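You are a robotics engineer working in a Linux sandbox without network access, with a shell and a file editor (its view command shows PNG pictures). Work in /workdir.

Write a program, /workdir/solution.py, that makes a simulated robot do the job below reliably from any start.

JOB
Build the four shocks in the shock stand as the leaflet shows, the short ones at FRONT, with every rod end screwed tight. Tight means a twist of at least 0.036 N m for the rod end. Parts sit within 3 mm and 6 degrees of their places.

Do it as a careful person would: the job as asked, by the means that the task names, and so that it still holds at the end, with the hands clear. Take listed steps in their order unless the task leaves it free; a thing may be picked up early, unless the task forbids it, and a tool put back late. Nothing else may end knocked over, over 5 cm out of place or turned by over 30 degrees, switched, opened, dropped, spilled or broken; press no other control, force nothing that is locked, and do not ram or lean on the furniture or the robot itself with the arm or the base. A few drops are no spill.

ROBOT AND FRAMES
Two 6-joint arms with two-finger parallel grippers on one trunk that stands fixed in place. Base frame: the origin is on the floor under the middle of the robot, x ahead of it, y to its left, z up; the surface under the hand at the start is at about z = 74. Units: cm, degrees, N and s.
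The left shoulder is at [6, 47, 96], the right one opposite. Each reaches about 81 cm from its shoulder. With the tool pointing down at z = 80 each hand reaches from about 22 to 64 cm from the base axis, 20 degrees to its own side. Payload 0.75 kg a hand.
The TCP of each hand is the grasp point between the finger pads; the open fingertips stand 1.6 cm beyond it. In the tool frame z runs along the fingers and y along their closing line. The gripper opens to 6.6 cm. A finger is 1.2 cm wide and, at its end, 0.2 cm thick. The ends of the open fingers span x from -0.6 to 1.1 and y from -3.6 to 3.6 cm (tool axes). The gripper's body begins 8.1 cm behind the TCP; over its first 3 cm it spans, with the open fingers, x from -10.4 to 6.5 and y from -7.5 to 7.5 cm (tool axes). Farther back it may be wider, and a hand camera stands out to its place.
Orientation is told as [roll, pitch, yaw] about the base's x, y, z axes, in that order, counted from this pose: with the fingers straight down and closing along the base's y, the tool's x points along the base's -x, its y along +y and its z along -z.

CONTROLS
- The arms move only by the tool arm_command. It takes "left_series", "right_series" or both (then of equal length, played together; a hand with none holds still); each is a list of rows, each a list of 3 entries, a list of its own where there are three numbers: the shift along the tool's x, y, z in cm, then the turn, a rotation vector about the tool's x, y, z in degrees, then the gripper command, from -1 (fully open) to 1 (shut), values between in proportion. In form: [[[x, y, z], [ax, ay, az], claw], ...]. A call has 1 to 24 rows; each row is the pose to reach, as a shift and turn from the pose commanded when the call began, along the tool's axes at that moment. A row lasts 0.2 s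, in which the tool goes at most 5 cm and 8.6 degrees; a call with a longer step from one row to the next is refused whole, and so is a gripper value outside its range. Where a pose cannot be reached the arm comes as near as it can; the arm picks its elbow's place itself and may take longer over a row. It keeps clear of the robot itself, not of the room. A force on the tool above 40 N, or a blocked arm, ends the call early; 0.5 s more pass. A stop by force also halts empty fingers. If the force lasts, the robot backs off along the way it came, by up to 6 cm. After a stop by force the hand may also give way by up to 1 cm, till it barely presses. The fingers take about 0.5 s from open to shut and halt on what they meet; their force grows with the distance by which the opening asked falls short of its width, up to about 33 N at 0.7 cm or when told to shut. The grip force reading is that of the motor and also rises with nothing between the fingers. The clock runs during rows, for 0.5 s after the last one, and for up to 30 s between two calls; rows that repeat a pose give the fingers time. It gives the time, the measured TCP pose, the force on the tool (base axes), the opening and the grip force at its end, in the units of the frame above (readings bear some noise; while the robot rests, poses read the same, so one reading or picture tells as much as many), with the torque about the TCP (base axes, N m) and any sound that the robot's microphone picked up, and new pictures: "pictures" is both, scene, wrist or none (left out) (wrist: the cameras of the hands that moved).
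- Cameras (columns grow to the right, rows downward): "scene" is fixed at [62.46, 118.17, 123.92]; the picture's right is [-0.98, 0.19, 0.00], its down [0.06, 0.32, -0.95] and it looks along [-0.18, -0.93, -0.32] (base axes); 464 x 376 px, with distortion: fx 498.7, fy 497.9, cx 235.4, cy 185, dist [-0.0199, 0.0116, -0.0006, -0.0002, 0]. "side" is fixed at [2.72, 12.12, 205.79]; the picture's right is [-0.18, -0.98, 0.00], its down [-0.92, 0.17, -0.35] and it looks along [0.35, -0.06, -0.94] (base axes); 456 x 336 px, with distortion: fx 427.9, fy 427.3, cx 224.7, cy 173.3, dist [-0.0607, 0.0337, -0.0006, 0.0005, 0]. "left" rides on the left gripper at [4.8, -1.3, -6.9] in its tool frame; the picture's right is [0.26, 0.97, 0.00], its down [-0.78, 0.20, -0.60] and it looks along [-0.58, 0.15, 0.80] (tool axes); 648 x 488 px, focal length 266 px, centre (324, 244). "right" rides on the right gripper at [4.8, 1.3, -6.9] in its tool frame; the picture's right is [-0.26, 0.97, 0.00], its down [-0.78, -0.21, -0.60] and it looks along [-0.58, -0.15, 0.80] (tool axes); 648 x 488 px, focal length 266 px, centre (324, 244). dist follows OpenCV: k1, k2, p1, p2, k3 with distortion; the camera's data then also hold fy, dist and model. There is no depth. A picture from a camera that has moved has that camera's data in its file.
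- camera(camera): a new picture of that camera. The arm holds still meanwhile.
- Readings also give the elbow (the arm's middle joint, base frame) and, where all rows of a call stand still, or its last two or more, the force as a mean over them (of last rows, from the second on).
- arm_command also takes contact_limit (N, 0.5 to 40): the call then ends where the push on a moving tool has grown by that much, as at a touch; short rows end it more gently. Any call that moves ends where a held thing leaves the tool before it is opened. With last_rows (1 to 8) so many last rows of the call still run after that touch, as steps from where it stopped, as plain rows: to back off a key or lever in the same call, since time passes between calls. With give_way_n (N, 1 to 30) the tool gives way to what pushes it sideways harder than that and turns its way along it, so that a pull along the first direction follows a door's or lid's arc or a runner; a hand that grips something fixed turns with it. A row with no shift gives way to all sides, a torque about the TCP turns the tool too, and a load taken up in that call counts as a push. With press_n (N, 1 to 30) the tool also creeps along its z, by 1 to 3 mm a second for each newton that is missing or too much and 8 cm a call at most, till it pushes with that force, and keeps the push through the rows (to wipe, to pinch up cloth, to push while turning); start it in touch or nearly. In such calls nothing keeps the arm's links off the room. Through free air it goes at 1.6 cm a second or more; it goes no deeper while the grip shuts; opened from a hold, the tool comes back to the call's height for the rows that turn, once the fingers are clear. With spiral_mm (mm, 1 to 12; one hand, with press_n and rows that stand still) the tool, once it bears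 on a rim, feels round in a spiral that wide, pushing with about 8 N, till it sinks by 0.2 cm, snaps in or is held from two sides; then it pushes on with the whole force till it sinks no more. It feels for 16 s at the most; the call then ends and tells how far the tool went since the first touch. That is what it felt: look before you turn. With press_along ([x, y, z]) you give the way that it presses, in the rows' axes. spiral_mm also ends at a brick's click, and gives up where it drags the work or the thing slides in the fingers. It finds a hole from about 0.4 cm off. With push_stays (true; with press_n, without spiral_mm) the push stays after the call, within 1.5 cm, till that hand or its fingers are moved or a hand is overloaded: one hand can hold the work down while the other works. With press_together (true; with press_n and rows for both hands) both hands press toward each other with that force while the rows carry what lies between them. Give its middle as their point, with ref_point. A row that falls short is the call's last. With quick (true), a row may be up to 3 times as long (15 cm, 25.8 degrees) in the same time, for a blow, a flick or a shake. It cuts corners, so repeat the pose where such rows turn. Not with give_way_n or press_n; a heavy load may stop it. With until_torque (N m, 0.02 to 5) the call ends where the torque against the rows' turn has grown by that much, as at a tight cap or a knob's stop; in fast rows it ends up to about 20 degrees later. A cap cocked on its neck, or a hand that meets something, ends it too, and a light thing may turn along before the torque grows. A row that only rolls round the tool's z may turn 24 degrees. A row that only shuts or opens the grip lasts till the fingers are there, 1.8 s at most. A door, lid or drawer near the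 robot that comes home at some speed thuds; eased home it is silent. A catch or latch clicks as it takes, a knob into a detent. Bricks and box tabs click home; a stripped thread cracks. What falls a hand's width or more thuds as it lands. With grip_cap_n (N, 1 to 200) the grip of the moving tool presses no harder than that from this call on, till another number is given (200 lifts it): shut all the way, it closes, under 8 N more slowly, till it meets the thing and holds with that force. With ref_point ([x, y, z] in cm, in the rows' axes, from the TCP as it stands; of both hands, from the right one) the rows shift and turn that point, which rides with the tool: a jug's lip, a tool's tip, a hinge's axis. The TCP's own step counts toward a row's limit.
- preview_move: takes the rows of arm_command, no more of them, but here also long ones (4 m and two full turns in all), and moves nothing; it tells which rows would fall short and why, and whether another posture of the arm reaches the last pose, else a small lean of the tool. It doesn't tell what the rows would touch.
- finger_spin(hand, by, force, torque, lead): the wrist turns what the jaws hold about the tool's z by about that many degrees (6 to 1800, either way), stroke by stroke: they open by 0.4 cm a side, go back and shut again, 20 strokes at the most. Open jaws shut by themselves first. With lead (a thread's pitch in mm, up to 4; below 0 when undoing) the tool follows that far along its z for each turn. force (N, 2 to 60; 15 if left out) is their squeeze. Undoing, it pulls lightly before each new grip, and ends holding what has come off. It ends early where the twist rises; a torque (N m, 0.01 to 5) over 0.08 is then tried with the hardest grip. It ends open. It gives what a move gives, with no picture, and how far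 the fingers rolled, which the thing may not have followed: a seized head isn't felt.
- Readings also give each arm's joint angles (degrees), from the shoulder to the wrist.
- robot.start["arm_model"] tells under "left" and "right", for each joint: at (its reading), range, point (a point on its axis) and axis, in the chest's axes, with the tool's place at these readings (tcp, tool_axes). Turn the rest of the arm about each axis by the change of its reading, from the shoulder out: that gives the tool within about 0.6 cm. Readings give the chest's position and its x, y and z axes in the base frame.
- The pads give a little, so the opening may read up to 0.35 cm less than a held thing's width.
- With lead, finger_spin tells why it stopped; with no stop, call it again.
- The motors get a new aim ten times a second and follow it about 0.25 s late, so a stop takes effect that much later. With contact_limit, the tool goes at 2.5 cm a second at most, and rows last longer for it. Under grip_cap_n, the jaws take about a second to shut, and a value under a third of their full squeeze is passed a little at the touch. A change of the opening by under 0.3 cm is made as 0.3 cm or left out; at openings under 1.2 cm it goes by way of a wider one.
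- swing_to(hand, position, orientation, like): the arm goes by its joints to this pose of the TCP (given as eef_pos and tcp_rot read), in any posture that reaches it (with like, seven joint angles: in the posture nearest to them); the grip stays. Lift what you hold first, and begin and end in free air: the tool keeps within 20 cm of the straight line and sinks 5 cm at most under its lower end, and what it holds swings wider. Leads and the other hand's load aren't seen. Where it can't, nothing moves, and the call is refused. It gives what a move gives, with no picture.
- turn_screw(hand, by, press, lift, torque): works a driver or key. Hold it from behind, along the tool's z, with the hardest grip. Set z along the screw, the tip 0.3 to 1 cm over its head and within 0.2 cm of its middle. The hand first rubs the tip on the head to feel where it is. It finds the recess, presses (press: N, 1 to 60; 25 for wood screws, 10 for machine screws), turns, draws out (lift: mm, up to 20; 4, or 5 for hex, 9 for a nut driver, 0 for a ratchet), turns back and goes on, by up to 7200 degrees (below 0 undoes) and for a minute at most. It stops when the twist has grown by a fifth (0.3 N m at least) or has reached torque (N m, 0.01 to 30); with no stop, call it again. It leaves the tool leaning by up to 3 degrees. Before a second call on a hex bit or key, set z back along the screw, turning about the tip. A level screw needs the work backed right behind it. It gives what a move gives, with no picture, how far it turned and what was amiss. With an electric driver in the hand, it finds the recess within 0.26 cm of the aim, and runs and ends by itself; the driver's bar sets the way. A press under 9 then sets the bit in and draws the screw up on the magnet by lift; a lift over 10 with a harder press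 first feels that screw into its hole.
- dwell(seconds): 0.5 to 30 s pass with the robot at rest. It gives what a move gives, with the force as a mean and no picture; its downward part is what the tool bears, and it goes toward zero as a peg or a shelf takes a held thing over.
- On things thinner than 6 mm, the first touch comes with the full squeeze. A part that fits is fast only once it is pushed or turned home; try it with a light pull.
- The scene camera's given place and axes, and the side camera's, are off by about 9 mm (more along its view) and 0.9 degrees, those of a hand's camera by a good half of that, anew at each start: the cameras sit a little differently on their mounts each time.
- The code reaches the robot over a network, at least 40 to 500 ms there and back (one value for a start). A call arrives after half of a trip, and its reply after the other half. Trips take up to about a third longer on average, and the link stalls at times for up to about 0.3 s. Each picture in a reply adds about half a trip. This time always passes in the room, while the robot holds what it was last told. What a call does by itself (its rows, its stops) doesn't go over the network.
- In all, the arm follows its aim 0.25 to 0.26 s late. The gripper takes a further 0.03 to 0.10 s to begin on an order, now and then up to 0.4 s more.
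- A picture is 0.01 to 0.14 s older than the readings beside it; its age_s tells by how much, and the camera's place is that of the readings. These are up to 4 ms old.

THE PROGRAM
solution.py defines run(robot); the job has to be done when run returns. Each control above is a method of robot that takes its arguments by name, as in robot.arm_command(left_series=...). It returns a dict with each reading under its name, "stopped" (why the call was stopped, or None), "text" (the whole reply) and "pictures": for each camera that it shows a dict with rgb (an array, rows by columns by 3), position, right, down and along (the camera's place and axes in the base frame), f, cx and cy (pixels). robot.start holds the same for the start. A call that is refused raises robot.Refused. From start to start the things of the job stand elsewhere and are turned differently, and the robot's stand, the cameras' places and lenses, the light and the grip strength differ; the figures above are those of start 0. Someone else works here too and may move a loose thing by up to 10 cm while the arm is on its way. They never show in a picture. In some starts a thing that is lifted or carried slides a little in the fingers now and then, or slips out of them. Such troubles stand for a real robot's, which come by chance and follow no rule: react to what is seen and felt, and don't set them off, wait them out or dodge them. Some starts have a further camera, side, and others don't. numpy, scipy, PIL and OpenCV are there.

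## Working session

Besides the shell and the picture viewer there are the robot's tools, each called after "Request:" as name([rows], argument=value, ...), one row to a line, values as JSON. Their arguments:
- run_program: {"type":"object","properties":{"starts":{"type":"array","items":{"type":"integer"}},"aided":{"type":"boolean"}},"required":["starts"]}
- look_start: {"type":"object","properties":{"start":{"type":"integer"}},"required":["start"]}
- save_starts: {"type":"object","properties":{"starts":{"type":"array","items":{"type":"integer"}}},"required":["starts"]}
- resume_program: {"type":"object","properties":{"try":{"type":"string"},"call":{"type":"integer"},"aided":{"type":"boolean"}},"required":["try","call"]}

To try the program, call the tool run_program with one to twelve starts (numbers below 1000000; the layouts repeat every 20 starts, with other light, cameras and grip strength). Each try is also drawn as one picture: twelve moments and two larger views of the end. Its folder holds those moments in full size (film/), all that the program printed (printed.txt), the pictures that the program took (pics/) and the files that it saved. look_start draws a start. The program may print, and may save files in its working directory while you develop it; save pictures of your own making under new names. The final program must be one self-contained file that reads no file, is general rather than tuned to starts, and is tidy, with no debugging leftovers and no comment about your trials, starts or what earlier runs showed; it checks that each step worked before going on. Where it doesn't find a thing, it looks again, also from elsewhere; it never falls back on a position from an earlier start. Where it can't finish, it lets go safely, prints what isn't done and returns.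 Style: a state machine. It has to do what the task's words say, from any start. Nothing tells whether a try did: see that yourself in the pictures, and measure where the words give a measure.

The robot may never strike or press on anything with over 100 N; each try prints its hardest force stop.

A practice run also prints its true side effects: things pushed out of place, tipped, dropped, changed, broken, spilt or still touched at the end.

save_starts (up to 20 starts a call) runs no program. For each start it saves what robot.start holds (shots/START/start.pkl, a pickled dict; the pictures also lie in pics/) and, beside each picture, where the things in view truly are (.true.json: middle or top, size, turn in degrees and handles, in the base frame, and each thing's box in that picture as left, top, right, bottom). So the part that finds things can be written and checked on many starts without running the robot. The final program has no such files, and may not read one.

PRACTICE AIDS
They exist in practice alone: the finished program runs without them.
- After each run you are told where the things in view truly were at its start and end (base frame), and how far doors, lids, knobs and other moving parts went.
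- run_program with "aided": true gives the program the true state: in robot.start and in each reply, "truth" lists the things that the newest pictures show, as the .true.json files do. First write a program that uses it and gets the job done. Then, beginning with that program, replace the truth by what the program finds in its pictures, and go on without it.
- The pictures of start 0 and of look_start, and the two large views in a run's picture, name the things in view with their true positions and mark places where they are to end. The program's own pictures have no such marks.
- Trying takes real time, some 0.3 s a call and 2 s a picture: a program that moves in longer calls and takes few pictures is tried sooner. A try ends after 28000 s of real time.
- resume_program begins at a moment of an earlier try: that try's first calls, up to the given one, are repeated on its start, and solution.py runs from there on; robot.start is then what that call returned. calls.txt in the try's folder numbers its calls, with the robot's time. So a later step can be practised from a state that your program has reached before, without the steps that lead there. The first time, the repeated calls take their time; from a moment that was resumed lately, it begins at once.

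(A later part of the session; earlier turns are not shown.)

```bash
cd /workdir; cat src/70_job.py
```

```text
# ---------------------------------------------------------------------------------------------------------------------
# The job
# ---------------------------------------------------------------------------------------------------------------------

# Where to look for the stand, in the base frame, with y toward the hand's own side.
STAND_SEARCH = [(45, 10), (45, -10), (45, 30), (32, 10), (58, 15)]
# Looks over the bench: x, y toward the hand's own side, lean, heading off the arm's plane, roll.
SURVEY = [(-2, 0, 10, 0, 0), (-10, 6, 0, 0, 50), (2, 2, 35, -25, 0), (-12, 8, 15, 0, -60), (-2, 8, 30, 30, 20),
          (-12, 20, 10, 0, 110), (-16, 24, 0, 0, 0), (-12, 36, 5, 0, 40), (2, 24, 10, 0, 0), (6, 34, 15, 0, -30)]
SEARCH_GRID = [(x, y) for x in (-24, -8, 8) for y in (-46, -28, -9, 9, 28, 46)]
# Offsets in x, y and yaw for one try after another at getting a part in.
SEEK = [(0, 0, 0), (0, 0, 0), (0.08, 0, 8), (-0.08, 0, -8), (0, 0.08, -14), (0, -0.08, 14), (0.1, 0.08, -4),
        (-0.1, -0.08, 4), (-0.1, 0.08, 20), (0.1, -0.08, -20)]
SEAT_TORQUE = 0.12
THREAD_PITCH, THREAD_TURNS = 0.07, 8.0
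LIGHT_GRIP = 0.75
SLOT_PLAY = 11.5
MOST_SETBACKS = 40


class Job:
    """The state machine: each state is a method that returns the next state, or None at the end."""

    def __init__(self, robot):
        self.robot = robot
        self.hands = [Hand(robot, "left"), Hand(robot, "right")]
        self.world, self.steps = World(), leaflet_steps()
        self.filled, self.tight = {}, set()
        self.turns, self.tighten_tries = dict.fromkeys(self.steps[-1], 0.0), dict.fromkeys(self.steps[-1], 0)
        self.route = self.strokes = self.yaw = self.level = self.missed_at = None
        self.outlooks, self.searches, self.tries, self.setbacks = [], 0, 0, 0

    def run(self, state):
        while state:
            try:
                patience = MOST_SETBACKS + 8 * any(hand.load for hand in self.hands)
                state = self.finish() if self.setbacks > patience else state()
            except (Trouble, self.robot.Refused) as trouble:
                self.setback(trouble)
                state = self.recover

    def setback(self, reason):
        print("Setback:", reason)
        self.setbacks += 1

    def slack_rod_ends(self):
        """The seats whose rod ends are on and still worth turning."""
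        return [seat for seat, tries in self.tighten_tries.items() if seat in self.filled and seat not in self.tight and tries < 4]

    # Moving and looking

    def planner(self):
        return Planner(self.world, self.hands)

    def other(self, hand):
        return self.hands[hand is self.hands[0]]

    def travel(self, hand, goal, *later):
        """Take a hand to a pose. The other hand is parked if it is in the way there or at the later poses."""
        other, planner = self.other(hand), self.planner()
        hand.regain_aim()
        crowded = min(planner.room(hand, pose, FULL_OPENING, other.solids(), 50.0, True) for pose in (goal, *later)) < 2.5
        path = None if crowded and not other.load else planner.path(hand, goal, other.solids())
        if path is None and not other.parked and not other.load:
            self.park(other)
            path = planner.path(hand, goal, other.solids())
        if path is None:
            raise Trouble("the %s hand has no free way" % hand.side)
        hand.follow_joints(path)

    def park(self, hand):
        if not hand.parked:
            hand.regain_aim()
            path = self.planner().path(hand, hand.calibration.tool(PARKED), self.other(hand).solids())
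            if path is None:
                raise Trouble("the %s hand has no free way back" % hand.side)
            hand.follow_joints(path)
            hand.parked = True

    def look(self, hand):
        other = self.other(hand)
        picture = self.robot.camera(camera=hand.side)["pictures"][hand.side]
        view = View(hand, picture, other.gripper.solids(round(other.opening, 1)).placed(other.pose()))
        view.locate(sum((h.load.kind.solids.placed(h.pose() @ h.held) for h in self.hands if h.load), self.world.parts()))
        return view

    @staticmethod
    def outlook(hand, x, y, lean, heading=0.0, roll=0.0, distance=30.0, lowest=95.0, z=76.0):
        """A high pose from which a hand sees a place, leaning as little more than asked as reach allows; or None."""
        target = np.array([x, y, z])
        for more in range(0, 50, 4):
            R = tool_axes(hand.azimuth(target) + heading, lean + more) @ rot_z(roll)
            short = lowest - hand.looking(target, R, distance).p[2]
            pose = hand.looking(target, R, distance + 1.3 * max(short, 0.0))
            if hand.slack(pose) > 0:
                return pose
        return None

    # States

    def find_stand(self):
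        """Fix the bench frame; until then the hands only move high above the table."""
        self.world.loose = [Part(LONG_DAMPER, Pose(hole, np.eye(3))) for hole in RACK_HOLES]
        for hand, side in zip(self.hands[::-1], (-1, 1)):
            other = self.other(hand)
            other.regain_aim()
            other.follow_joints(other.joint_path(other.q, PARKED))
            other.parked = True
            for target in [None] + STAND_SEARCH:
                pose = target and self.outlook(hand, target[0], side * target[1], 15, 20 * side, distance=36, lowest=99)
                if pose:
                    hand.regain_aim()
                    hand.follow_joints(hand.joint_path(hand.q, hand.joints(pose)))
                if self._makes_out_stand(hand):
                    other.calibration.guess_bench(*hand.calibration.stand())
                    return self.survey
        self.setback("the shock stand was not found")
        return None

    def _makes_out_stand(self, hand):
        picture = self.robot.camera(camera=hand.side)["pictures"][hand.side]
        rough = View(hand, picture).rough_stand()
        for flip in (0, 180) if rough else ():
            hand.calibration.guess_bench(rough[0], rough[1] + flip)
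            if View(hand, picture).locate(self.world.parts()):
                return True
        hand.calibration.guess_bench(np.zeros(2), 0.0)
        return False

    def survey(self):
        """Each hand looks over its half of the bench, which also calibrates its arm."""
        views = []
        for hand in sorted(self.hands, key=lambda hand: hand.parked):
            self.park(self.other(hand))
            side = np.sign(hand.calibration.shoulder()[1])
            for x, y, lean, heading, roll in SURVEY:
                pose = self.outlook(hand, x, side * y, lean, side * heading, side * roll)
                if pose:
                    self.travel(hand, pose)
                    views.append(self.look(hand))
        views = [view for view in views if view.located or view.locate(self.world.parts())]
        if any(sum(view.hand is hand for view in views) < 3 for hand in self.hands):
            raise Trouble("a camera has made out too little of the bench")
        self.world.take_in_survey(views)
        return self.choose

    def choose(self):
        """The next part of the leaflet's first unfinished step."""
        if self.slack_rod_ends():
            return self.run_down
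        for step in self.steps:
            seats = [seat for seat in step if seat not in self.filled]
            if seats:
                self.route, self.yaw, self.tries = self.planner().next_route(seats), None, 0
                return self.approach if self.route else self.search
        return self.finish

    def search(self):
        """Take another look, first where a part went missing, then all over the table."""
        if not self.outlooks:
            self.searches += 1
            if self.searches > 3:
                return self.finish
            near = [] if self.missed_at is None else [tuple(self.missed_at[:2])] * 2
            grid = sorted(SEARCH_GRID, key=lambda xy: norm(np.subtract(xy, near[0] if near else 0)))
            self.outlooks = [(xy, 70 * ((self.searches + k) % 3 - 1)) for k, xy in enumerate(near + grid)]
        xy, roll = self.outlooks.pop(0)
        hand = min(self.hands, key=lambda hand: norm(hand.calibration.shoulder()[:2] - xy))
        pose = self.outlook(hand, *xy, 5, roll=roll, distance=25, lowest=92) or self.outlook(hand, *xy, 5)
        if pose:
            hand.want_opening(FULL_OPENING)
            self.travel(hand, pose)
            self.world.take_in(self.look(hand))
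        return self.choose

    def approach(self):
        """Hover by the part and see exactly where it is now."""
        route = self.route
        hand, part, planned = route.hand, route.part, route.pose
        hand.want_opening(route.opening)
        self.travel(hand, backed_off(planned), planned)
        view = self.look(hand)
        self.world.take_in(view)
        if part not in self.world.loose or not self.world.examine(part, view):
            self.setback("a %s is not where it was" % part.kind.name)
            part.failures += 1
            self.missed_at = part.middle()
            return self.choose
        _, route.pose, route.opening = self.planner().pick(hand, part, route.grip, heading_of(planned))
        if route.pose is None:
            self.setback("a %s cannot be taken as planned" % part.kind.name)
            return self.choose
        change = route.pose.minus(planned)
        if norm(change[:3]) < 2.5 and norm(change[3:]) < 25:
            return self.pick
        self.setbacks += 0.2
        return self.approach

    def pick(self):
        route = self.route
        hand, part = route.hand, route.part
        point, above = route.grip.tool.into(UP * route.grip.tip), route.pose.shifted(0.9 * UP)
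        hand.want_opening(route.opening)
        hand.follow(hand.pose().line_to(route.pose.shifted(3.2 * UP), 1.5) + route.pose.shifted(3.2 * UP).line_to(above, 0.8))
        hand.settle(above, point, sideways=0.1, upright=0.3, tries=3)
        hand.settle(route.pose, point, sideways=0.15, upright=0.1, tries=3)
        hand.set_opening(0.0)
        held = hand.pose().inverse() @ min(part.frames(), key=lambda frame: frame.R[:, 2] @ route.pose.R[:, 2])
        held.p[1] -= held.out_of(UP * route.grip.tip)[1]
        if not self._grips(hand):
            self.setback("the fingers missed a %s" % part.kind.name)
            part.failures += 1
            hand.mishaps.append(route.pose)
            self._let_go(hand, route.opening, 4.0)
            return self.choose
        self.world.loose.remove(part)
        hand.load, hand.held = part, held
        self.outlooks, self.searches = [], 0
        hand.straight(hand.pose().shifted(3.0 * UP), 0.8)
        return self.carry

    def _grips(self, hand):
        width = self.route.grip.width
        return (0.7 * width - 0.15 if width > 2 else 0.12) < hand.opening < max(width, 1.1) + 0.3

    def _let_go(self, hand, opening, rise):
        hand.load = None
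        hand.set_opening(opening)
        hand.straight(self.planner().raised(hand, hand.pose(), hand.pose().p[2] + rise), 1.0)

    def carry(self):
        """Bring the part over its seat, and see with both cameras how it sits in the fingers."""
        route = self.route
        hand, seat, observer = route.hand, route.seat, self.other(route.hand)
        for look in range(4):
            planner, there = self.planner(), look + self.tries > 0
            choices = [seat.yaws] if seat.yaws and there else [[self.yaw], None] if there else [None]
            plans = [planner.place(hand, hand.load, hand.held, route.grip.width, seat, yaws) for yaws in choices]
            if plans[-1][0] >= NO_WAY:
                return self.put_aside
            _, self.yaw, self.level = next(plan for plan in plans if plan[0] < NO_WAY)
            hover, low = (seat.at(z, self.yaw) @ seat.tool(hand.held) for z in (seat.clear, self.level))
            change = hover.minus(hand.pose())
            if look and norm(change[:3]) < 1.2 and norm(change[3:]) < 7:
                break
            if there and norm(change[3:]) < 60:
                hand.straight(hover, 1.0)
            else:
                self.travel(hand, hover, low)
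            if seat.lying:
                return self.insert if self._grips(hand) else self.lose
            views, path = [self.look(hand)], planner.watch(observer, hand, low)
            if path:
                observer.want_opening(FULL_OPENING)
                observer.regain_aim()
                observer.follow_joints(path)
            if path is not None:
                views.append(self.look(observer))
            if not (self._grips(hand) and self._measure_load(hand, views)):
                return self.lose
        return self.insert

    def _measure_load(self, hand, views):
        tool, cover = hand.pose(), self.world.cover()
        part = Part(hand.load.kind, tool @ hand.held, IN_HAND)
        centred = part.kind is CUP and centre_on_bore(part, views, heading_of(tool))
        if not centred:
            part.fit(views, cover, heading_of(tool))
        if part.kind in DAMPERS and len(views) > 1:
            spins = np.arange(0, 180, 3)
            part.pose = Pose(part.pose.p, part.pose.R @ rot_z(bearing(part.pose.R.T @ tool.R[:, 1]) - 90))
            self.route.misfits = self.route.misfits * 0.7 + eye_misfits(part, views[1], spins)
            part.pose = Pose(part.pose.p, part.pose.R @ rot_z(spins[self.route.misfits.argmin()]))
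        hand.held = tool.inverse() @ part.pose
        return centred or part.borne_out(views, cover) > 0.3

    def insert(self):
        """Lower the part in short pushes for as long as the readings show it going in."""
        hand, seat = self.route.hand, self.route.seat
        dx, dy, spin = SEEK[self.tries]
        tool, foot = seat.tool(hand.held), hand.held.p

        def at(z):
            return seat.at(z, self.yaw + spin * bool(seat.yaws)).shifted([dx, dy, 0]) @ tool

        def height():
            return hand.pose().out_of(foot)[2]

        above = at(seat.entry + 0.45)
        if norm(above.minus(hand.pose()) * [1, 1, 1, 0.3, 0.3, 0.3]) > 1.3:
            hand.straight(above, 0.8)
        hand.settle(above, foot, sideways=seat.play, upright=0.25)
        z, before = seat.entry, np.inf
        while z < before - 0.25 and (z > self.level + 0.2 or before == np.inf):
            hand.creep(at(max(z - 1.3, self.level - seat.push)), foot, rows=4)
            z, before = height(), z
        if z < self.level + 0.4 and self._has_caught(hand, seat) if seat in self.turns else z < self.level + 0.2:
            return self.release
        self.tries += 1
        hand.straight(at(seat.clear), 0.8)
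        if self.tries < len(SEEK):
            return self.carry
        self.setback("a %s will not go in" % seat.kind.name)
        return self.put_aside

    def _has_caught(self, hand, seat):
        """Whether a rod end has taken hold of its rod: then a light pull lifts the whole shock a little."""
        observer, pressed, lift = self.other(hand), hand.pose(), 0.0
        before = self.look(observer)
        for pull in (0.6, 0.75, 0.9, 1.1):
            if lift < 0.35:
                hand.creep(pressed.shifted(pull * UP), hand.held.p, rows=2)
                lift = hand.pose().p[2] - pressed.p[2]
        rise = self.world.rise_on(seat, before, self.look(observer))
        if rise is not None and rise < lift / 3:
            return False
        hand.creep(pressed.shifted(-0.3 * UP), hand.held.p, rows=3)
        return True

    def release(self):
        hand, seat = self.route.hand, self.route.seat
        tip = hand.pose().out_of(PAD)[:, 2].min()
        self._let_go(hand, self.route.grip.width + 1.0, max(2.5, seat.clear - tip))
        return self.check

    def _inspect(self, hand, seat, yaws, highest):
        """The part on a seat, as the pictures have it. Unless it is plainly low enough, look from more sides."""
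        views = [self.look(looker) for looker in self.hands if not looker.parked]
        for heading in (0, 35, -35, None):
            seen = self.world.seen_on(seat, yaws, views)
            if heading is None or seen.support > 0.45 and seen.pose.p[2] < highest:
                return seen
            pose = self.outlook(hand, *seat.xy, 30, heading, distance=20, lowest=92, z=seat.seated + seat.kind.height / 2)
            if pose:
                hand.want_opening(FULL_OPENING)
                self.travel(hand, pose)
                views.append(self.look(hand))

    def check(self):
        """See whether the part sits where it should."""
        hand, seat, part = self.route.hand, self.route.seat, self.route.part
        highest = seat.seated + (0.75 if seat.kind is ROD_END else 0.3)
        seen = self._inspect(hand, seat, [self.yaw], highest)
        if seen.support < 0.3:
            self.setback("a %s did not stay in its place" % seat.kind.name)
            self.missed_at = seen.middle()
        elif seat.name and seen.pose.p[2] < highest:
            part.pose = seat.at(seat.seated, self.yaw)
            self.world.mounted.append(part)
            self.filled[seat] = part
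            print("In place:", seat.name)
        else:
            if seat.name:
                self.setback("a %s sits too high" % seat.kind.name)
            part.pose, part.support = seen.pose, 2.0
            part.spread = IN_HOLE if seat.kind in DAMPERS and not seat.lying else RESTING
            part.failures += 0.3
            self.world.loose.append(part)
        return self.choose

    def put_aside(self):
        """Stand the part somewhere free, to be taken again with another grip."""
        route, planner = self.route, self.planner()
        hand = route.hand
        route.part.failures += 1
        self.setbacks += 0.5
        rests = [rest for rest in planner.rests(hand.load) if norm(rest.xy - route.seat.xy) > 0.1]
        for rest in sorted(rests, key=lambda rest: norm(rest.xy - hand.pose().p[:2])):
            if planner.place(hand, hand.load, hand.held, route.grip.width, rest)[1] is not None:
                route.seat, route.stops, self.tries = rest, 0, 0
                return self.carry
        raise Trouble("there is no place to put a %s down" % hand.load.kind.name)

    def lose(self):
        """A part has slipped out. Over its seat it may have dropped into place; elsewhere it has to be found again."""
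        hand, part = self.route.hand, self._load_as_held()
        self.setback("a %s slipped from the fingers" % part.kind.name)
        self.missed_at = part.middle()
        if self.yaw is not None and self.route.seat.is_under(part):
            return self.release
        hand.load = None
        hand.set_opening(FULL_OPENING / 2)
        return self.search

    def _load_as_held(self):
        hand = self.route.hand
        return Part(hand.load.kind, hand.pose() @ hand.held)

    def run_down(self):
        """Spin a rod end down its thread in brisk strokes, with a grip so light that it slips at the thread's end."""
        seat = self.slack_rod_ends()[0]
        self.tighten_tries[seat] += 1
        strokes = self.strokes = self.planner().strokes(self.filled[seat], seat)
        hand, first, last = strokes.hand, strokes.first, strokes.last
        hand.want_opening(SWING_OPENING)
        self.travel(hand, strokes.at(first, 3.5), *[strokes.at(heading) for heading in np.linspace(first, last, 5)])
        hand.straight(strokes.at(first), 0.8)
        poses, openings = [], []
        while self.turns[seat] < THREAD_TURNS:
            rise = THREAD_PITCH * (THREAD_TURNS - self.turns[seat]) / 2
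            for start, end, opening in ((first, last, LIGHT_GRIP), (last, first, SWING_OPENING)):
                swing = strokes.swing(start, end, strokes.step, rise)
                poses += swing + swing[-1:]
                openings += [opening] * (len(swing) + 1)
            self.turns[seat] += (first - last) / 360
        if poses:
            hand.follow(poses, openings=openings, quick=True)
        return self.tighten

    def tighten(self):
        """Turn on slowly with a full grip. The rod end is tight once the twist has stopped the hand twice running."""
        strokes, stops, turned = self.strokes, 0, 0.0
        hand, seat, first = strokes.hand, strokes.seat, strokes.first
        while True:
            hand.settle(strokes.at(first), strokes.point, sideways=0.2, upright=0.3, tries=2)
            hand.want_opening(0.0)
            stopped = hand.follow(strokes.swing(first, strokes.last, 7.6), until_torque=SEAT_TORQUE)
            advance = wrap(first - heading_of(hand.pose()) - 150) + 150
            turned += advance / 360
            stops = (stops + 1 if advance < 45 else 1) if stopped else 0
            gone = hand.opening < 0.4
            if stops == 2 or gone or turned > THREAD_TURNS:
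                break
            hand.want_opening(SWING_OPENING)
            hand.follow(strokes.swing(first - advance, first, strokes.step), quick=True)
        if stopped:
            # The twist has turned the damper to one side of its slot.
            hand.follow(strokes.swing(first - advance, first - advance + SLOT_PLAY, 4.0))
        self._let_go(hand, SWING_OPENING + 0.6, 3.5)
        seen = self._inspect(hand, seat, range(0, 180, 30), seat.seated + 0.1)
        if gone and seen.support < 0.3:
            self.setback(seat.name + " has come off")
            self.world.mounted.remove(self.filled.pop(seat))
            self.missed_at, self.turns[seat] = seen.middle(), 0.0
        elif stops == 2 and seen.pose.p[2] < seat.seated + 0.1:
            self.tight.add(seat)
            print("Tight:", seat.name)
        else:
            self.setback(seat.name + " does not get tight")
        return self.choose

    def recover(self):
        """After a stop or a refusal, go on with what a hand still holds, or else lift the hands clear."""
        route = self.route
        if route and route.hand.load:
            part, self.tries = self._load_as_held(), 0
            route.stops += 1
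            if not self._grips(route.hand):
                return self.lose
            if route.seat in self.turns and route.seat.is_under(part) and part.pose.p[2] < route.seat.entry + 0.1:
                # A rod end that may have caught its rod must not be pulled away.
                return self.release
            return self.carry if route.stops % 3 else self.put_aside
        for hand in self.hands:
            if not hand.parked and hand.pose().p[2] < 92:
                self._let_go(hand, min(hand.opening + 1.0, FULL_OPENING), 4.0)
        return self.choose if self.world.views else self.survey

    def _set_down(self, hand):
        """Lower a load until it is about to touch something, and let it go."""
        planner, pose = self.planner(), hand.pose()
        while planner.room(hand, pose.shifted(-0.3 * UP), hand.opening, planner.obstacles(hand.load), 0.0, True) > 0:
            pose = pose.shifted(-0.3 * UP)
        hand.straight(pose, 0.8)
        self._let_go(hand, hand.opening + 1.0, 4.0)

    def finish(self):
        for hand in sorted(self.hands, key=lambda hand: not hand.load):
            try:
                if hand.load:
                    self._set_down(hand)
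                self.park(hand)
            except (Trouble, self.robot.Refused) as trouble:
                print("The %s hand stays where it is: %s" % (hand.side, trouble))
        undone = [seat.name + " is not in place" for step in self.steps for seat in step if seat not in self.filled]
        undone += [seat.name + " is not tight" for seat in self.steps[-1] if seat in self.filled and seat not in self.tight]
        print("Not done: " + "; ".join(undone) if undone else "All four shocks are built and their rod ends are tight.")


def run(robot):
    job = Job(robot)
    job.run(job.find_stand)
```

```bash
cd /workdir; cat src/10_core.py src/20_hand.py
```

```text
from copy import copy
from functools import cached_property, lru_cache
from itertools import product

import cv2
import numpy as np
from scipy.optimize import linear_sum_assignment
from scipy.spatial import ConvexHull

cv2.setNumThreads(1)

# Lengths are in cm and angles in degrees. The bench frame has its origin under the middle of the row of sockets,
# y along the row toward FRONT, x away from the lettering, and z as in the base frame.
UP = np.array([0.0, 0.0, 1.0])
TABLE_Z = 74.0
BOARD = np.array([[-16.0, -32.0, TABLE_Z], [9.96, 32.0, 74.9]])
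PLATE = np.array([[-4.16, -10.29, 74.9], [2.9, 10.29, 75.95]])
BLOCK = np.array([[-2.0, -9.61, 75.95], [2.01, 9.61, 77.32]])
RACK = np.array([[4.7, 10.55, 74.9], [8.3, 30.95, 76.55]])
RACK_HOLES = [np.array([6.5, 12.5 + 5.5 * k, 75.25]) for k in range(4)]
WALL_Y = -56.0
SOCKET_PITCH = 4.8
SOCKET_Y = [SOCKET_PITCH * k for k in (1.5, 0.5, -0.5, -1.5)]
RING_IN, RING_OUT, RING_Z = 1.225, 1.665, 78.04


class Trouble(Exception):
    """A step did not come off; the state machine decides how to go on."""


# ---------------------------------------------------------------------------------------------------------------------
# Geometry
# ---------------------------------------------------------------------------------------------------------------------

def norm(v, **kw):
    return np.linalg.norm(v, **kw)


def unit(v):
    return np.asarray(v, float) / max(norm(v), 1e-12)


def wrap(angle, period=360.0):
    return (angle + period / 2) % period - period / 2


def bearing(v):
    return np.degrees(np.arctan2(v[1], v[0]))


def between(a, b):
    return np.degrees(np.arccos(np.clip(unit(a) @ unit(b), -1, 1)))


def turn(v):
    """Rotation matrix of a rotation vector."""
    return cv2.Rodrigues(np.radians(np.asarray(v, float)))[0]


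def turn_of(R):
    """Rotation vector of a rotation matrix."""
    v = np.array([R[2, 1] - R[1, 2], R[0, 2] - R[2, 0], R[1, 0] - R[0, 1]]) / 2
    s, c = norm(v), (np.trace(R) - 1) / 2
    if c < -0.99:
        return np.degrees(cv2.Rodrigues(R)[0].ravel())
    return np.degrees(v * (np.arctan2(s, c) / s if s > 1e-9 else 1.0))


def turn_onto(a, b):
    """The least rotation that takes direction a to direction b."""
    axis = np.cross(a, b)
    return turn(unit(axis if norm(axis) > 1e-9 else across(a)[0]) * between(a, b))


def across(axis):
    """Two unit vectors square to the axis and to each other."""
    u = unit(np.cross(axis, UP if abs(axis[2]) < 0.9 else [0.0, 1.0, 0.0]))
    return u, np.cross(axis, u)


def rot_y(angle):
    c, s = np.cos(np.radians(angle)), np.sin(np.radians(angle))
    return np.array([[c, 0, s], [0, 1, 0], [-s, 0, c]])


def rot_z(angle):
    c, s = np.cos(np.radians(angle)), np.sin(np.radians(angle))
    return np.array([[c, -s, 0], [s, c, 0], [0, 0, 1]])


def squared_up(M):
    u, _, v = np.linalg.svd(M)
    return u @ v


def tool_axes(heading, lean):
    """Fingers down with a level closing line. The camera looks toward the heading; the fingers lean that way."""
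    return rot_z(heading) @ rot_y(180.0 - lean)


class Pose:
    """A rigid frame: origin p and axes R (as columns)."""

    def __init__(self, p, R):
        self.p, self.R = np.array(p, float), R

    def __matmul__(self, other):
        return Pose(self.p + self.R @ other.p, self.R @ other.R)

    def inverse(self):
        return Pose(-self.R.T @ self.p, self.R.T)

    def out_of(self, points):
        return self.p + np.asarray(points) @ self.R.T

    def into(self, points):
        return (np.asarray(points) - self.p) @ self.R

    def shifted(self, shift):
        return Pose(self.p + shift, self.R)

    def nudged(self, d):
        return Pose(self.p + d[:3], turn(d[3:]) @ self.R)

    def minus(self, other):
        return np.r_[self.p - other.p, turn_of(self.R @ other.R.T)]

    def turned_about(self, point, R):
        return Pose(point + R @ (self.p - point), R @ self.R)

    def line_to(self, goal, step, turn_step=6.0):
        d = goal.minus(self)
        n = int(max(1, np.ceil(norm(d[:3]) / step), np.ceil(norm(d[3:]) / turn_step)))
        return [self.nudged(d * k / n) for k in range(1, n + 1)]


def box(low, high):
    return np.array([[x, y, z] for x in (low[0], high[0]) for y in (low[1], high[1]) for z in (low[2], high[2])], float)


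def lathe(profile, sides=24):
    """Points on the circles of a body of revolution about z, given as (z, radius) pairs."""
    t = np.arange(sides) * 2 * np.pi / sides
    return np.vstack([np.c_[r * np.cos(t), r * np.sin(t), np.full(sides, z)] for z, r in profile])


def prism(low, high, radius):
    return lathe([(low, radius * 1.05), (high, radius * 1.05)], 8)


def along_lines(corners, step):
    """Points along a chain of corners."""
    return np.vstack([np.linspace(a, b, int(norm(b - a) / step) + 2) for a, b in zip(corners, corners[1:])])


class Solids:
    """Convex bodies, each with its corners and its faces (outward normal, offset)."""

    FACES = 10

    def __init__(self, corners=(), faces=None):
        self.corners = list(corners)
        if faces is None:
            faces = [np.resize(np.unique(ConvexHull(c).equations.round(5), axis=0), (self.FACES, 4)) for c in corners]
        self.faces = np.reshape(faces, (-1, self.FACES, 4))

    def __add__(self, other):
        return Solids(self.corners + other.corners, np.vstack([self.faces, other.faces]))

    def placed(self, pose):
        normals = self.faces[..., :3] @ pose.R.T
        offsets = self.faces[..., 3:] - normals @ pose.p[:, None]
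        return Solids([pose.out_of(c) for c in self.corners], np.concatenate([normals, offsets], 2))

    @cached_property
    def points(self):
        """The corners, and some points inside."""
        return np.vstack([np.vstack([c, (c[::2] + c.mean(0)) / 2, c.mean(0)]) for c in self.corners])

    def _heights(self, points):
        faces = self.faces.transpose(1, 0, 2).astype(np.float32)
        return faces[..., :3] @ np.asarray(points, np.float32).T + faces[..., 3:]

    def gap(self, points):
        """A lower bound of the distance to the nearest of the points; negative if one lies inside."""
        return float(self._heights(points).max(0).min(initial=50.0))

    def hide(self, points, eye, grow):
        """For each body, which of the points it hides from the eye."""
        a, b = self._heights(points) - grow, self._heights(eye[None]) - grow
        t = a / np.where(a == b, 1e-9, a - b)
        enter, leave = np.where(a > 0, np.where(b > 0, 2, t), 0).max(0), np.where(b > 0, t, 1).min(0)
        return enter < leave


def over_board(point):
    return (BOARD[0, :2] < point[:2]).all() and (point[:2] < BOARD[1, :2]).all()


STAND = Solids([box(*PLATE), box(*BLOCK), box(*RACK)]
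               + [prism(BLOCK[1, 2], RING_Z, RING_OUT) + [0, y, 0] for y in SOCKET_Y])


# ---------------------------------------------------------------------------------------------------------------------
# Arm kinematics and their calibration
# ---------------------------------------------------------------------------------------------------------------------

JOINTS = [0, 1, 3, 4, 5, 6]
TOOL_DOWN = np.diag([-1.0, 1.0, -1.0])


def read_pose(reading, side):
    roll, pitch, yaw = reading[side + "_tcp_rot"]
    return Pose(reading[side + "_eef_pos"], rot_z(yaw) @ rot_y(pitch) @ turn([roll, 0, 0]) @ TOOL_DOWN)


def given_camera(picture):
    return Pose(picture["position"], squared_up(np.array([picture[k] for k in ("right", "down", "along")]).T))


class Linkage:
    """The arm as its motors read it: waist, shoulder, elbow and a spherical wrist."""

    def __init__(self, model, chest):
        points, at = np.array(model["point"]), model["at"]
        self.sign = np.sign(model["axis"][0][2])
        self.shoulder = points[1] + np.round(chest, 1)
        upper = points[3] - points[1]
        self.upper, self.fore = norm(upper), norm(points[5] - points[3])
        self.tool = norm(model["tcp"] - points[5])
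        self.crank = np.degrees(np.arctan2(upper @ rot_z(self.sign * at[0])[:, 0], upper[2])) - at[1]
        self.limits = np.array(model["range"])[JOINTS]

    def elbow(self, q):
        return self.shoulder + rot_z(self.sign * q[0]) @ rot_y(q[1] + self.crank)[:, 2] * self.upper

    def forward(self, q):
        fore = rot_z(self.sign * q[0]) @ rot_y(q[1] + q[2])
        R = fore @ rot_z(self.sign * q[3]) @ rot_y(q[4]) @ rot_z(self.sign * q[5])
        return Pose(self.elbow(q) + fore[:, 2] * self.fore + R[:, 2] * self.tool, R)

    def inverse(self, pose):
        """Joint angles with the elbow up, or None where the wrist is out of reach."""
        w = pose.p - pose.R[:, 2] * self.tool - self.shoulder
        c = (w @ w - self.upper ** 2 - self.fore ** 2) / (2 * self.upper * self.fore)
        if abs(c) >= 1:
            return None
        bend = np.arccos(c)
        rise = np.arctan2(np.hypot(w[0], w[1]), w[2]) - np.arctan2(self.fore * np.sin(bend), self.upper + self.fore * c)
        waist, shoulder, elbow = bearing(w), np.degrees(rise) - self.crank, np.degrees(bend) + self.crank
        W = (rot_z(waist) @ rot_y(shoulder + elbow)).T @ pose.R
        return np.array([self.sign * waist, shoulder, elbow, self.sign * bearing(W[:2, 2]),
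                         np.degrees(np.arccos(np.clip(W[2, 2], -1, 1))), self.sign * bearing([-W[2, 0], W[2, 1]])])

    def refined(self, q, pose, weight):
        """Joint angles that agree best with a coarse reading q and a reading of the tool's pose."""
        here = self.forward(q)
        J = np.array([self.forward(q + d).minus(here) for d in np.eye(6) * 0.01]).T / 0.01 * weight[:, None]
        return q + np.linalg.solve(J.T @ J + np.eye(6), J.T @ (pose.minus(here) * weight))


class Calibration:
    """Where the tool and its camera truly are in the bench frame for given motor angles, learned from pictures.

    The unknowns: the camera's seat (6), joint offsets (6), the shoulder's place and turn (6) and sag of two joints."""

    SPREAD = np.r_[0.6, 0.4, 0.8, [0.5] * 3, 1.5, 1.0, 1.0, 3.0, 2.5, 3.0, 2.0, 2.0, 0.6, 0.5, 0.5, 3.0, 0.4, 0.4]
    SCATTER = np.diag([0.02] * 3 + [0.04] * 3) ** 2

    def __init__(self, linkage, mount):
        self.linkage, self.mount = linkage, mount
        self.guess_bench(np.zeros(2), 0.0)

    def guess_bench(self, middle, yaw):
        """Start afresh from a rough idea of where the stand is in the base frame."""
        shoulder = self.linkage.shoulder
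        self.prior = np.zeros(20)
        self.prior[12:15] = rot_z(-yaw) @ (shoulder - np.r_[middle, 0.0]) - shoulder
        self.prior[17] = -yaw
        self.x, self.cov = self.prior.copy(), np.diag(self.SPREAD ** 2)
        self.fixes = []

    def _offsets(self, q, x):
        upper, fore = np.sin(np.radians([q[1] + self.linkage.crank, q[1] + q[2]]))
        return x[6:12] + np.array([0, x[18] * (upper + 0.6 * fore - 1.2), x[19] * (fore - 0.9), 0, 0, 0])

    def base(self, x=None):
        """The base frame within the bench frame."""
        x = self.x if x is None else x
        R, shoulder = rot_z(x[17]) @ turn([x[15], x[16], 0]), self.linkage.shoulder
        return Pose(shoulder + x[12:15] - R @ shoulder, R)

    def stand(self):
        """The stand's middle and yaw in the base frame."""
        bench = self.base().inverse()
        return bench.p[:2], bearing(bench.R[:, 0])

    def shoulder(self):
        return self.linkage.shoulder + self.x[12:15]

    def elbow(self, q):
        return self.base().out_of(self.linkage.elbow(q))

    def tool(self, q, x=None):
        x = self.x if x is None else x
        return self.base(x) @ self.linkage.forward(q + self._offsets(q, x))

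    def lens(self, x=None):
        """The camera in the tool's frame."""
        x = self.x if x is None else x
        return self.mount.nudged(x[:6])

    def camera(self, q, x=None):
        return self.tool(q, x) @ self.lens(x)

    def joints(self, pose):
        q = self.linkage.inverse(self.base().inverse() @ pose)
        return None if q is None else q - self._offsets(q - self.x[6:12], self.x)

    def _slopes(self, q):
        here = self.camera(q)
        return np.array([self.camera(q, self.x + d).minus(here) for d in np.eye(20) * 0.01]).T / 0.01

    def camera_doubt(self, q):
        J = self._slopes(q)
        return J @ self.cov @ J.T + self.SCATTER

    def learn(self, q, camera, information):
        """Take in one camera pose measured against the bench."""
        H = information
        self.fixes.append([q, camera, H - H @ np.linalg.solve(H + np.linalg.inv(self.SCATTER), H), self._slopes(q)])
        del self.fixes[20:-40]
        for _ in range(3):
            self._solve(relinearise=len(self.fixes) < 12)

    def _solve(self, relinearise):
        H = np.diag(self.SPREAD ** -2.0)
        g = H @ (self.x - self.prior)
        for fix in self.fixes:
            if relinearise:
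                fix[3] = self._slopes(fix[0])
            q, camera, W, J = fix
            r = self.camera(q).minus(camera)
            weight = 1 / (1 + r @ W @ r / 20) if len(self.fixes) > 5 and fix is not self.fixes[-1] else 1.0
            H += weight * J.T @ W @ J
            g += weight * J.T @ W @ r
        self.cov = np.linalg.inv(H)
        self.x = self.x - self.cov @ g


# ---------------------------------------------------------------------------------------------------------------------
# Moving a hand
# ---------------------------------------------------------------------------------------------------------------------

FULL_OPENING = 6.6
# A finger's cross sections in the tool's frame: z, from x, to x, thickness outward from the pad.
FINGER = [(1.55, -0.3, 0.9, 0.2), (-4.0, -2.1, 2.7, 2.4), (-5.0, -2.1, 3.5, 2.9), (-8.0, -2.1, 2.7, 2.9)]
PAD = along_lines(np.array([[FINGER[k][side], 0, FINGER[k][0]] for k, side in ((1, 1), (0, 1), (0, 2), (1, 2))]), 0.03)
# The finger rail, the body, the camera's bracket and housing, and the wrist.
GRIPPER = [box((-1.7, -7.5, -10.5), (2.7, 7.5, -7.7)), box((-3.9, -2.6, -17.0), (2.7, 2.6, -8.1)),
           box((-10.6, -2.3, -14.0), (-3.9, 2.3, -8.5)), box((-4.0, -4.0, -26.0), (4.0, 4.0, -17.0))]
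PARKED = np.array([0.0, -5.0, 100.0, 0.0, 85.0, 0.0])
# Sag and friction of the joints: a constant, and a share for each cm that the hand sinks as the joint turns a degree.
HAND_WEIGHT_AT = np.array([-1.0, 0.0, -10.0])
SAG = np.array([[0, -0.21, 0.19, 0, 0, 0], [0, 1.58, 0.61, 4.5, 2.07, 0]])
DRAG = np.array([[0.26, -0.07, 0.38, 0.14, 0.14, 0.32], [0, 0.92, 0, 0, 0, 0]])


def claw_for(opening):
    return float(np.clip(1 - 2 * opening / FULL_OPENING, -1, 1))


class Gripper:
    """The room that a gripper takes up, in the tool's frame."""

    def __init__(self, lens):
        self.body = Solids(GRIPPER + [box([2.7, lens[1] - 1.2, -10.0], [6.75, lens[1] + 1.4, -6.9])])
        sections = [np.array([[a, 0, z], [b, 0, z], [b, w, z], [a, w, z]]) for z, a, b, w in FINGER]
        edges = np.vstack([along_lines(np.array(sections)[:, k], 0.7) for k in range(4)])
        self.sides = [(way, Solids([np.vstack(sections[:2]) * [1, way, 1], np.vstack(sections[1:]) * [1, way, 1]]),
                       edges * [1, way, 1]) for way in (-1, 1)]

    def fingers(self, opening):
        return sum((solids.placed(Pose([0, way * opening / 2, 0], np.eye(3))) for way, solids, _ in self.sides), Solids())

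    @lru_cache(64)
    def solids(self, opening):
        return self.body + self.fingers(opening)

    @lru_cache(64)
    def points(self, opening):
        """Points along the edges."""
        body = [along_lines(corners[[0, 1, 3, 2, 0, 4, 5, 1, 5, 7, 3, 7, 6, 2, 6, 4]], 1.5) for corners in self.body.corners]
        fingers = [edges + [0, way * opening / 2, 0] for way, _, edges in self.sides]
        return np.unique(np.vstack(body + fingers).round(3), axis=0)


class Hand:
    """One arm, driven through joint angles so that the friction of each joint can be allowed for."""

    def __init__(self, robot, side):
        start = robot.start
        self.robot, self.side = robot, side
        self.linkage = Linkage(start["arm_model"][side], start["chest position"])
        self.take_reading(start)
        self.aim, self.aim_known = self.linkage.forward(self.q), False
        self.calibration = Calibration(self.linkage, self.aim.inverse() @ given_camera(start["pictures"][side]))
        self.gripper = Gripper(self.calibration.mount.p)
        self.claw = self.claw_sent = -1.0
        self.load = self.held = None
        self.gain = np.ones(3, np.float32)
        self.parked, self.mishaps = False, []

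    def take_reading(self, reply):
        coarse = np.array(reply[self.side + "_joint angles"])[JOINTS]
        self.q = self.linkage.refined(coarse, read_pose(reply, self.side), np.array([4.0] * 3 + [1.0] * 3))
        self.opening = reply[self.side + "_opening"]
        self.reply = reply

    def pose(self):
        return self.calibration.tool(self.q)

    def solids(self):
        """The gripper and its load, in the bench frame."""
        pose = self.pose()
        solids = self.gripper.solids(round(self.opening, 1)).placed(pose)
        return solids + self.load.kind.solids.placed(pose @ self.held) if self.load else solids

    def looking(self, target, R, distance, row=115):
        """The pose with the given axes from which the camera has a target in that row, ahead of the fingers."""
        lens = self.calibration.lens()
        return Pose(target - R @ lens.out_of(unit([0.0, (row - 244) / 266, 1.0]) * distance), R)

    def azimuth(self, point):
        return bearing(point - self.calibration.shoulder())

    def slack(self, pose):
        """Degrees by which the joints stay inside their comfortable ranges at a pose; negative if they do not."""
        q = self.calibration.joints(pose)
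        if q is None:
            return -90.0
        limits = self.linkage.limits
        inside = np.minimum(q - limits[:, 0], limits[:, 1] - q) - [4, 2.5, 4, 4, 4, 4]
        return min(inside.min(), (q[2] - self.linkage.crank - 26) / 2, q[4] - 14, 110 - abs(q[3]),
                   3 * (self.calibration.elbow(q)[1] - WALL_Y - 4))

    def joints(self, pose):
        q = self.calibration.joints(pose)
        if q is None:
            raise Trouble("a pose is out of the %s arm's reach" % self.side)
        return q

    def sag_and_drag(self, q):
        """How far the arm's weight pulls each joint off its aim, and how far friction holds it back."""
        heights = np.array([self.linkage.forward(q + d).out_of(HAND_WEIGHT_AT)[2] for d in np.eye(7, 6)])
        lever = heights[6] - heights[:6]
        return SAG[0] + SAG[1] * lever, DRAG[0] + DRAG[1] * np.abs(lever)

    def send(self, rows, **options):
        """One call with rows of a commanded pose and a gripper command. Returns why it stopped, if it did."""
        back = self.aim.inverse()
        series = [[(back @ pose).p.tolist(), turn_of(back.R @ pose.R).tolist(), claw] for pose, claw in rows]
        self.take_reading(self.robot.arm_command(**{self.side + "_series": series}, **options))
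        (self.aim, self.claw_sent), self.parked = rows[-1], False
        stopped = self.reply["stopped"] or ("it is out of reach" if "hand out of reach" in self.reply["text"] else None)
        if stopped:
            self.aim, self.aim_known = self.linkage.forward(self.q - self.sag_and_drag(self.q)[0]), False
        return stopped

    def command(self, aims, claws, **options):
        """Work the fingers, then go through motor angles, with rows put in between where a step is too long."""
        rows, last = [(self.aim, self.claw)] * (self.claw != self.claw_sent), self.aim
        pace = 3 if options.get("quick") else 1
        for q, claw in zip(aims, claws):
            goal = self.linkage.forward(q)
            rows += [(pose, claw) for pose in last.line_to(goal, 4.8 * pace, 8.4 * pace)]
            last = goal
        calls = (self.send(rows[k:k + 24], **options) for k in range(0, len(rows), 24))
        return next((stopped for stopped in calls if stopped), None)

    def regain_aim(self):
        """Command the present pose absolutely, where the commanded pose is in doubt. Only in free air."""
        if self.aim_known:
            return
        q = self.q - self.sag_and_drag(self.q)[0]
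        pose = self.linkage.forward(q)
        R = pose.R @ TOOL_DOWN
        angles = [bearing([R[2, 2], R[2, 1]]), -np.degrees(np.arcsin(R[2, 0])), bearing(R[:2, 0])]
        try:
            reply = self.robot.swing_to(hand=self.side, position=pose.p.tolist(),
                                        orientation=[float(a) for a in angles], like=np.insert(q, 2, 0.0).tolist())
        except self.robot.Refused:
            return
        self.take_reading(reply)
        self.aim, self.aim_known = pose, not reply["stopped"]

    def follow_joints(self, path, openings=(), **options):
        """Go through motor angles, leading each joint by its sag and friction. Openings, if given, go with them."""
        aims, last, way = [], self.q, np.zeros(6)
        for q in path:
            sag, drag = self.sag_and_drag(q)
            way = np.clip(way + (q - last) / 0.06, -1, 1)
            aims.append(q - sag + way * drag)
            last = q
        aims += [aims[-1], last - sag]
        stopped = self.command(aims, [claw_for(opening) for opening in openings] + [self.claw] * len(aims), **options)
        if stopped and "until_torque" not in options:
            self.mishaps.append(self.calibration.tool(last))
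            raise Trouble("the %s arm stopped: %s" % (self.side, stopped))
        if np.abs(self.q - last).max() > 2.0:
            self.aim_known = False
        return stopped

    def follow(self, poses, **options):
        return self.follow_joints([self.joints(pose) for pose in poses], **options)

    def straight(self, goal, step=1.5, **options):
        return self.follow(self.pose().line_to(goal, step), **options)

    def joint_path(self, start, goal):
        """Joint angles from start to goal, slow at both ends."""
        d = self.linkage.forward(goal).minus(self.linkage.forward(start))
        rows = max(np.abs((goal - start) / [4, 4, 6, 7, 7, 8]).max(), norm(d[:3]) / 4.0, norm(d[3:]) / 7.5)
        t = np.linspace(0, 1, int(np.ceil(rows * 1.2)) + 2)[1:]
        return [start + (goal - start) * (0.6 * k + 0.4 * k * k * (3 - 2 * k)) for k in t]

    def creep(self, goal, point, rows=1, **options):
        """Bring a point of the tool to where it is at the goal pose. Waist and elbow are the coarsest joints
        sideways, so they stay put where a small tilt of the tool makes up for them."""
        def at(q):
            pose = self.calibration.tool(q)
            return Pose(pose.out_of(point), pose.R)

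        here, fine, weight = at(self.q), np.eye(6)[[1, 3, 4, 5]], np.array([50.0] * 3 + [1.0] * 3)
        J = np.array([at(self.q + 0.01 * d).minus(here) for d in fine]).T / 0.01
        wanted = Pose(goal.out_of(point), goal.R).minus(here)
        step = np.linalg.lstsq(J * weight[:, None], wanted * weight, rcond=None)[0]
        q = self.q + step @ fine if norm((J @ step - wanted)[3:]) < 1.5 else self.joints(goal)
        self.follow_joints(list(np.linspace(self.q, q, rows + 1)[1:]), **options)

    def settle(self, goal, point, sideways=0.06, upright=0.15, tries=5):
        """Creep until the readings put a point of the tool where it is at the goal pose."""
        for _ in range(tries):
            here = self.pose()
            miss = goal.out_of(point) - here.out_of(point)
            if norm(miss[:2]) < sideways and abs(miss[2]) < upright and norm(goal.minus(here)[3:]) < 2.0:
                return
            self.creep(goal, point)

    def want_opening(self, opening):
        self.claw = claw_for(opening)

    def set_opening(self, opening):
        self.want_opening(opening)
        self.send([(self.aim, self.claw)])
```

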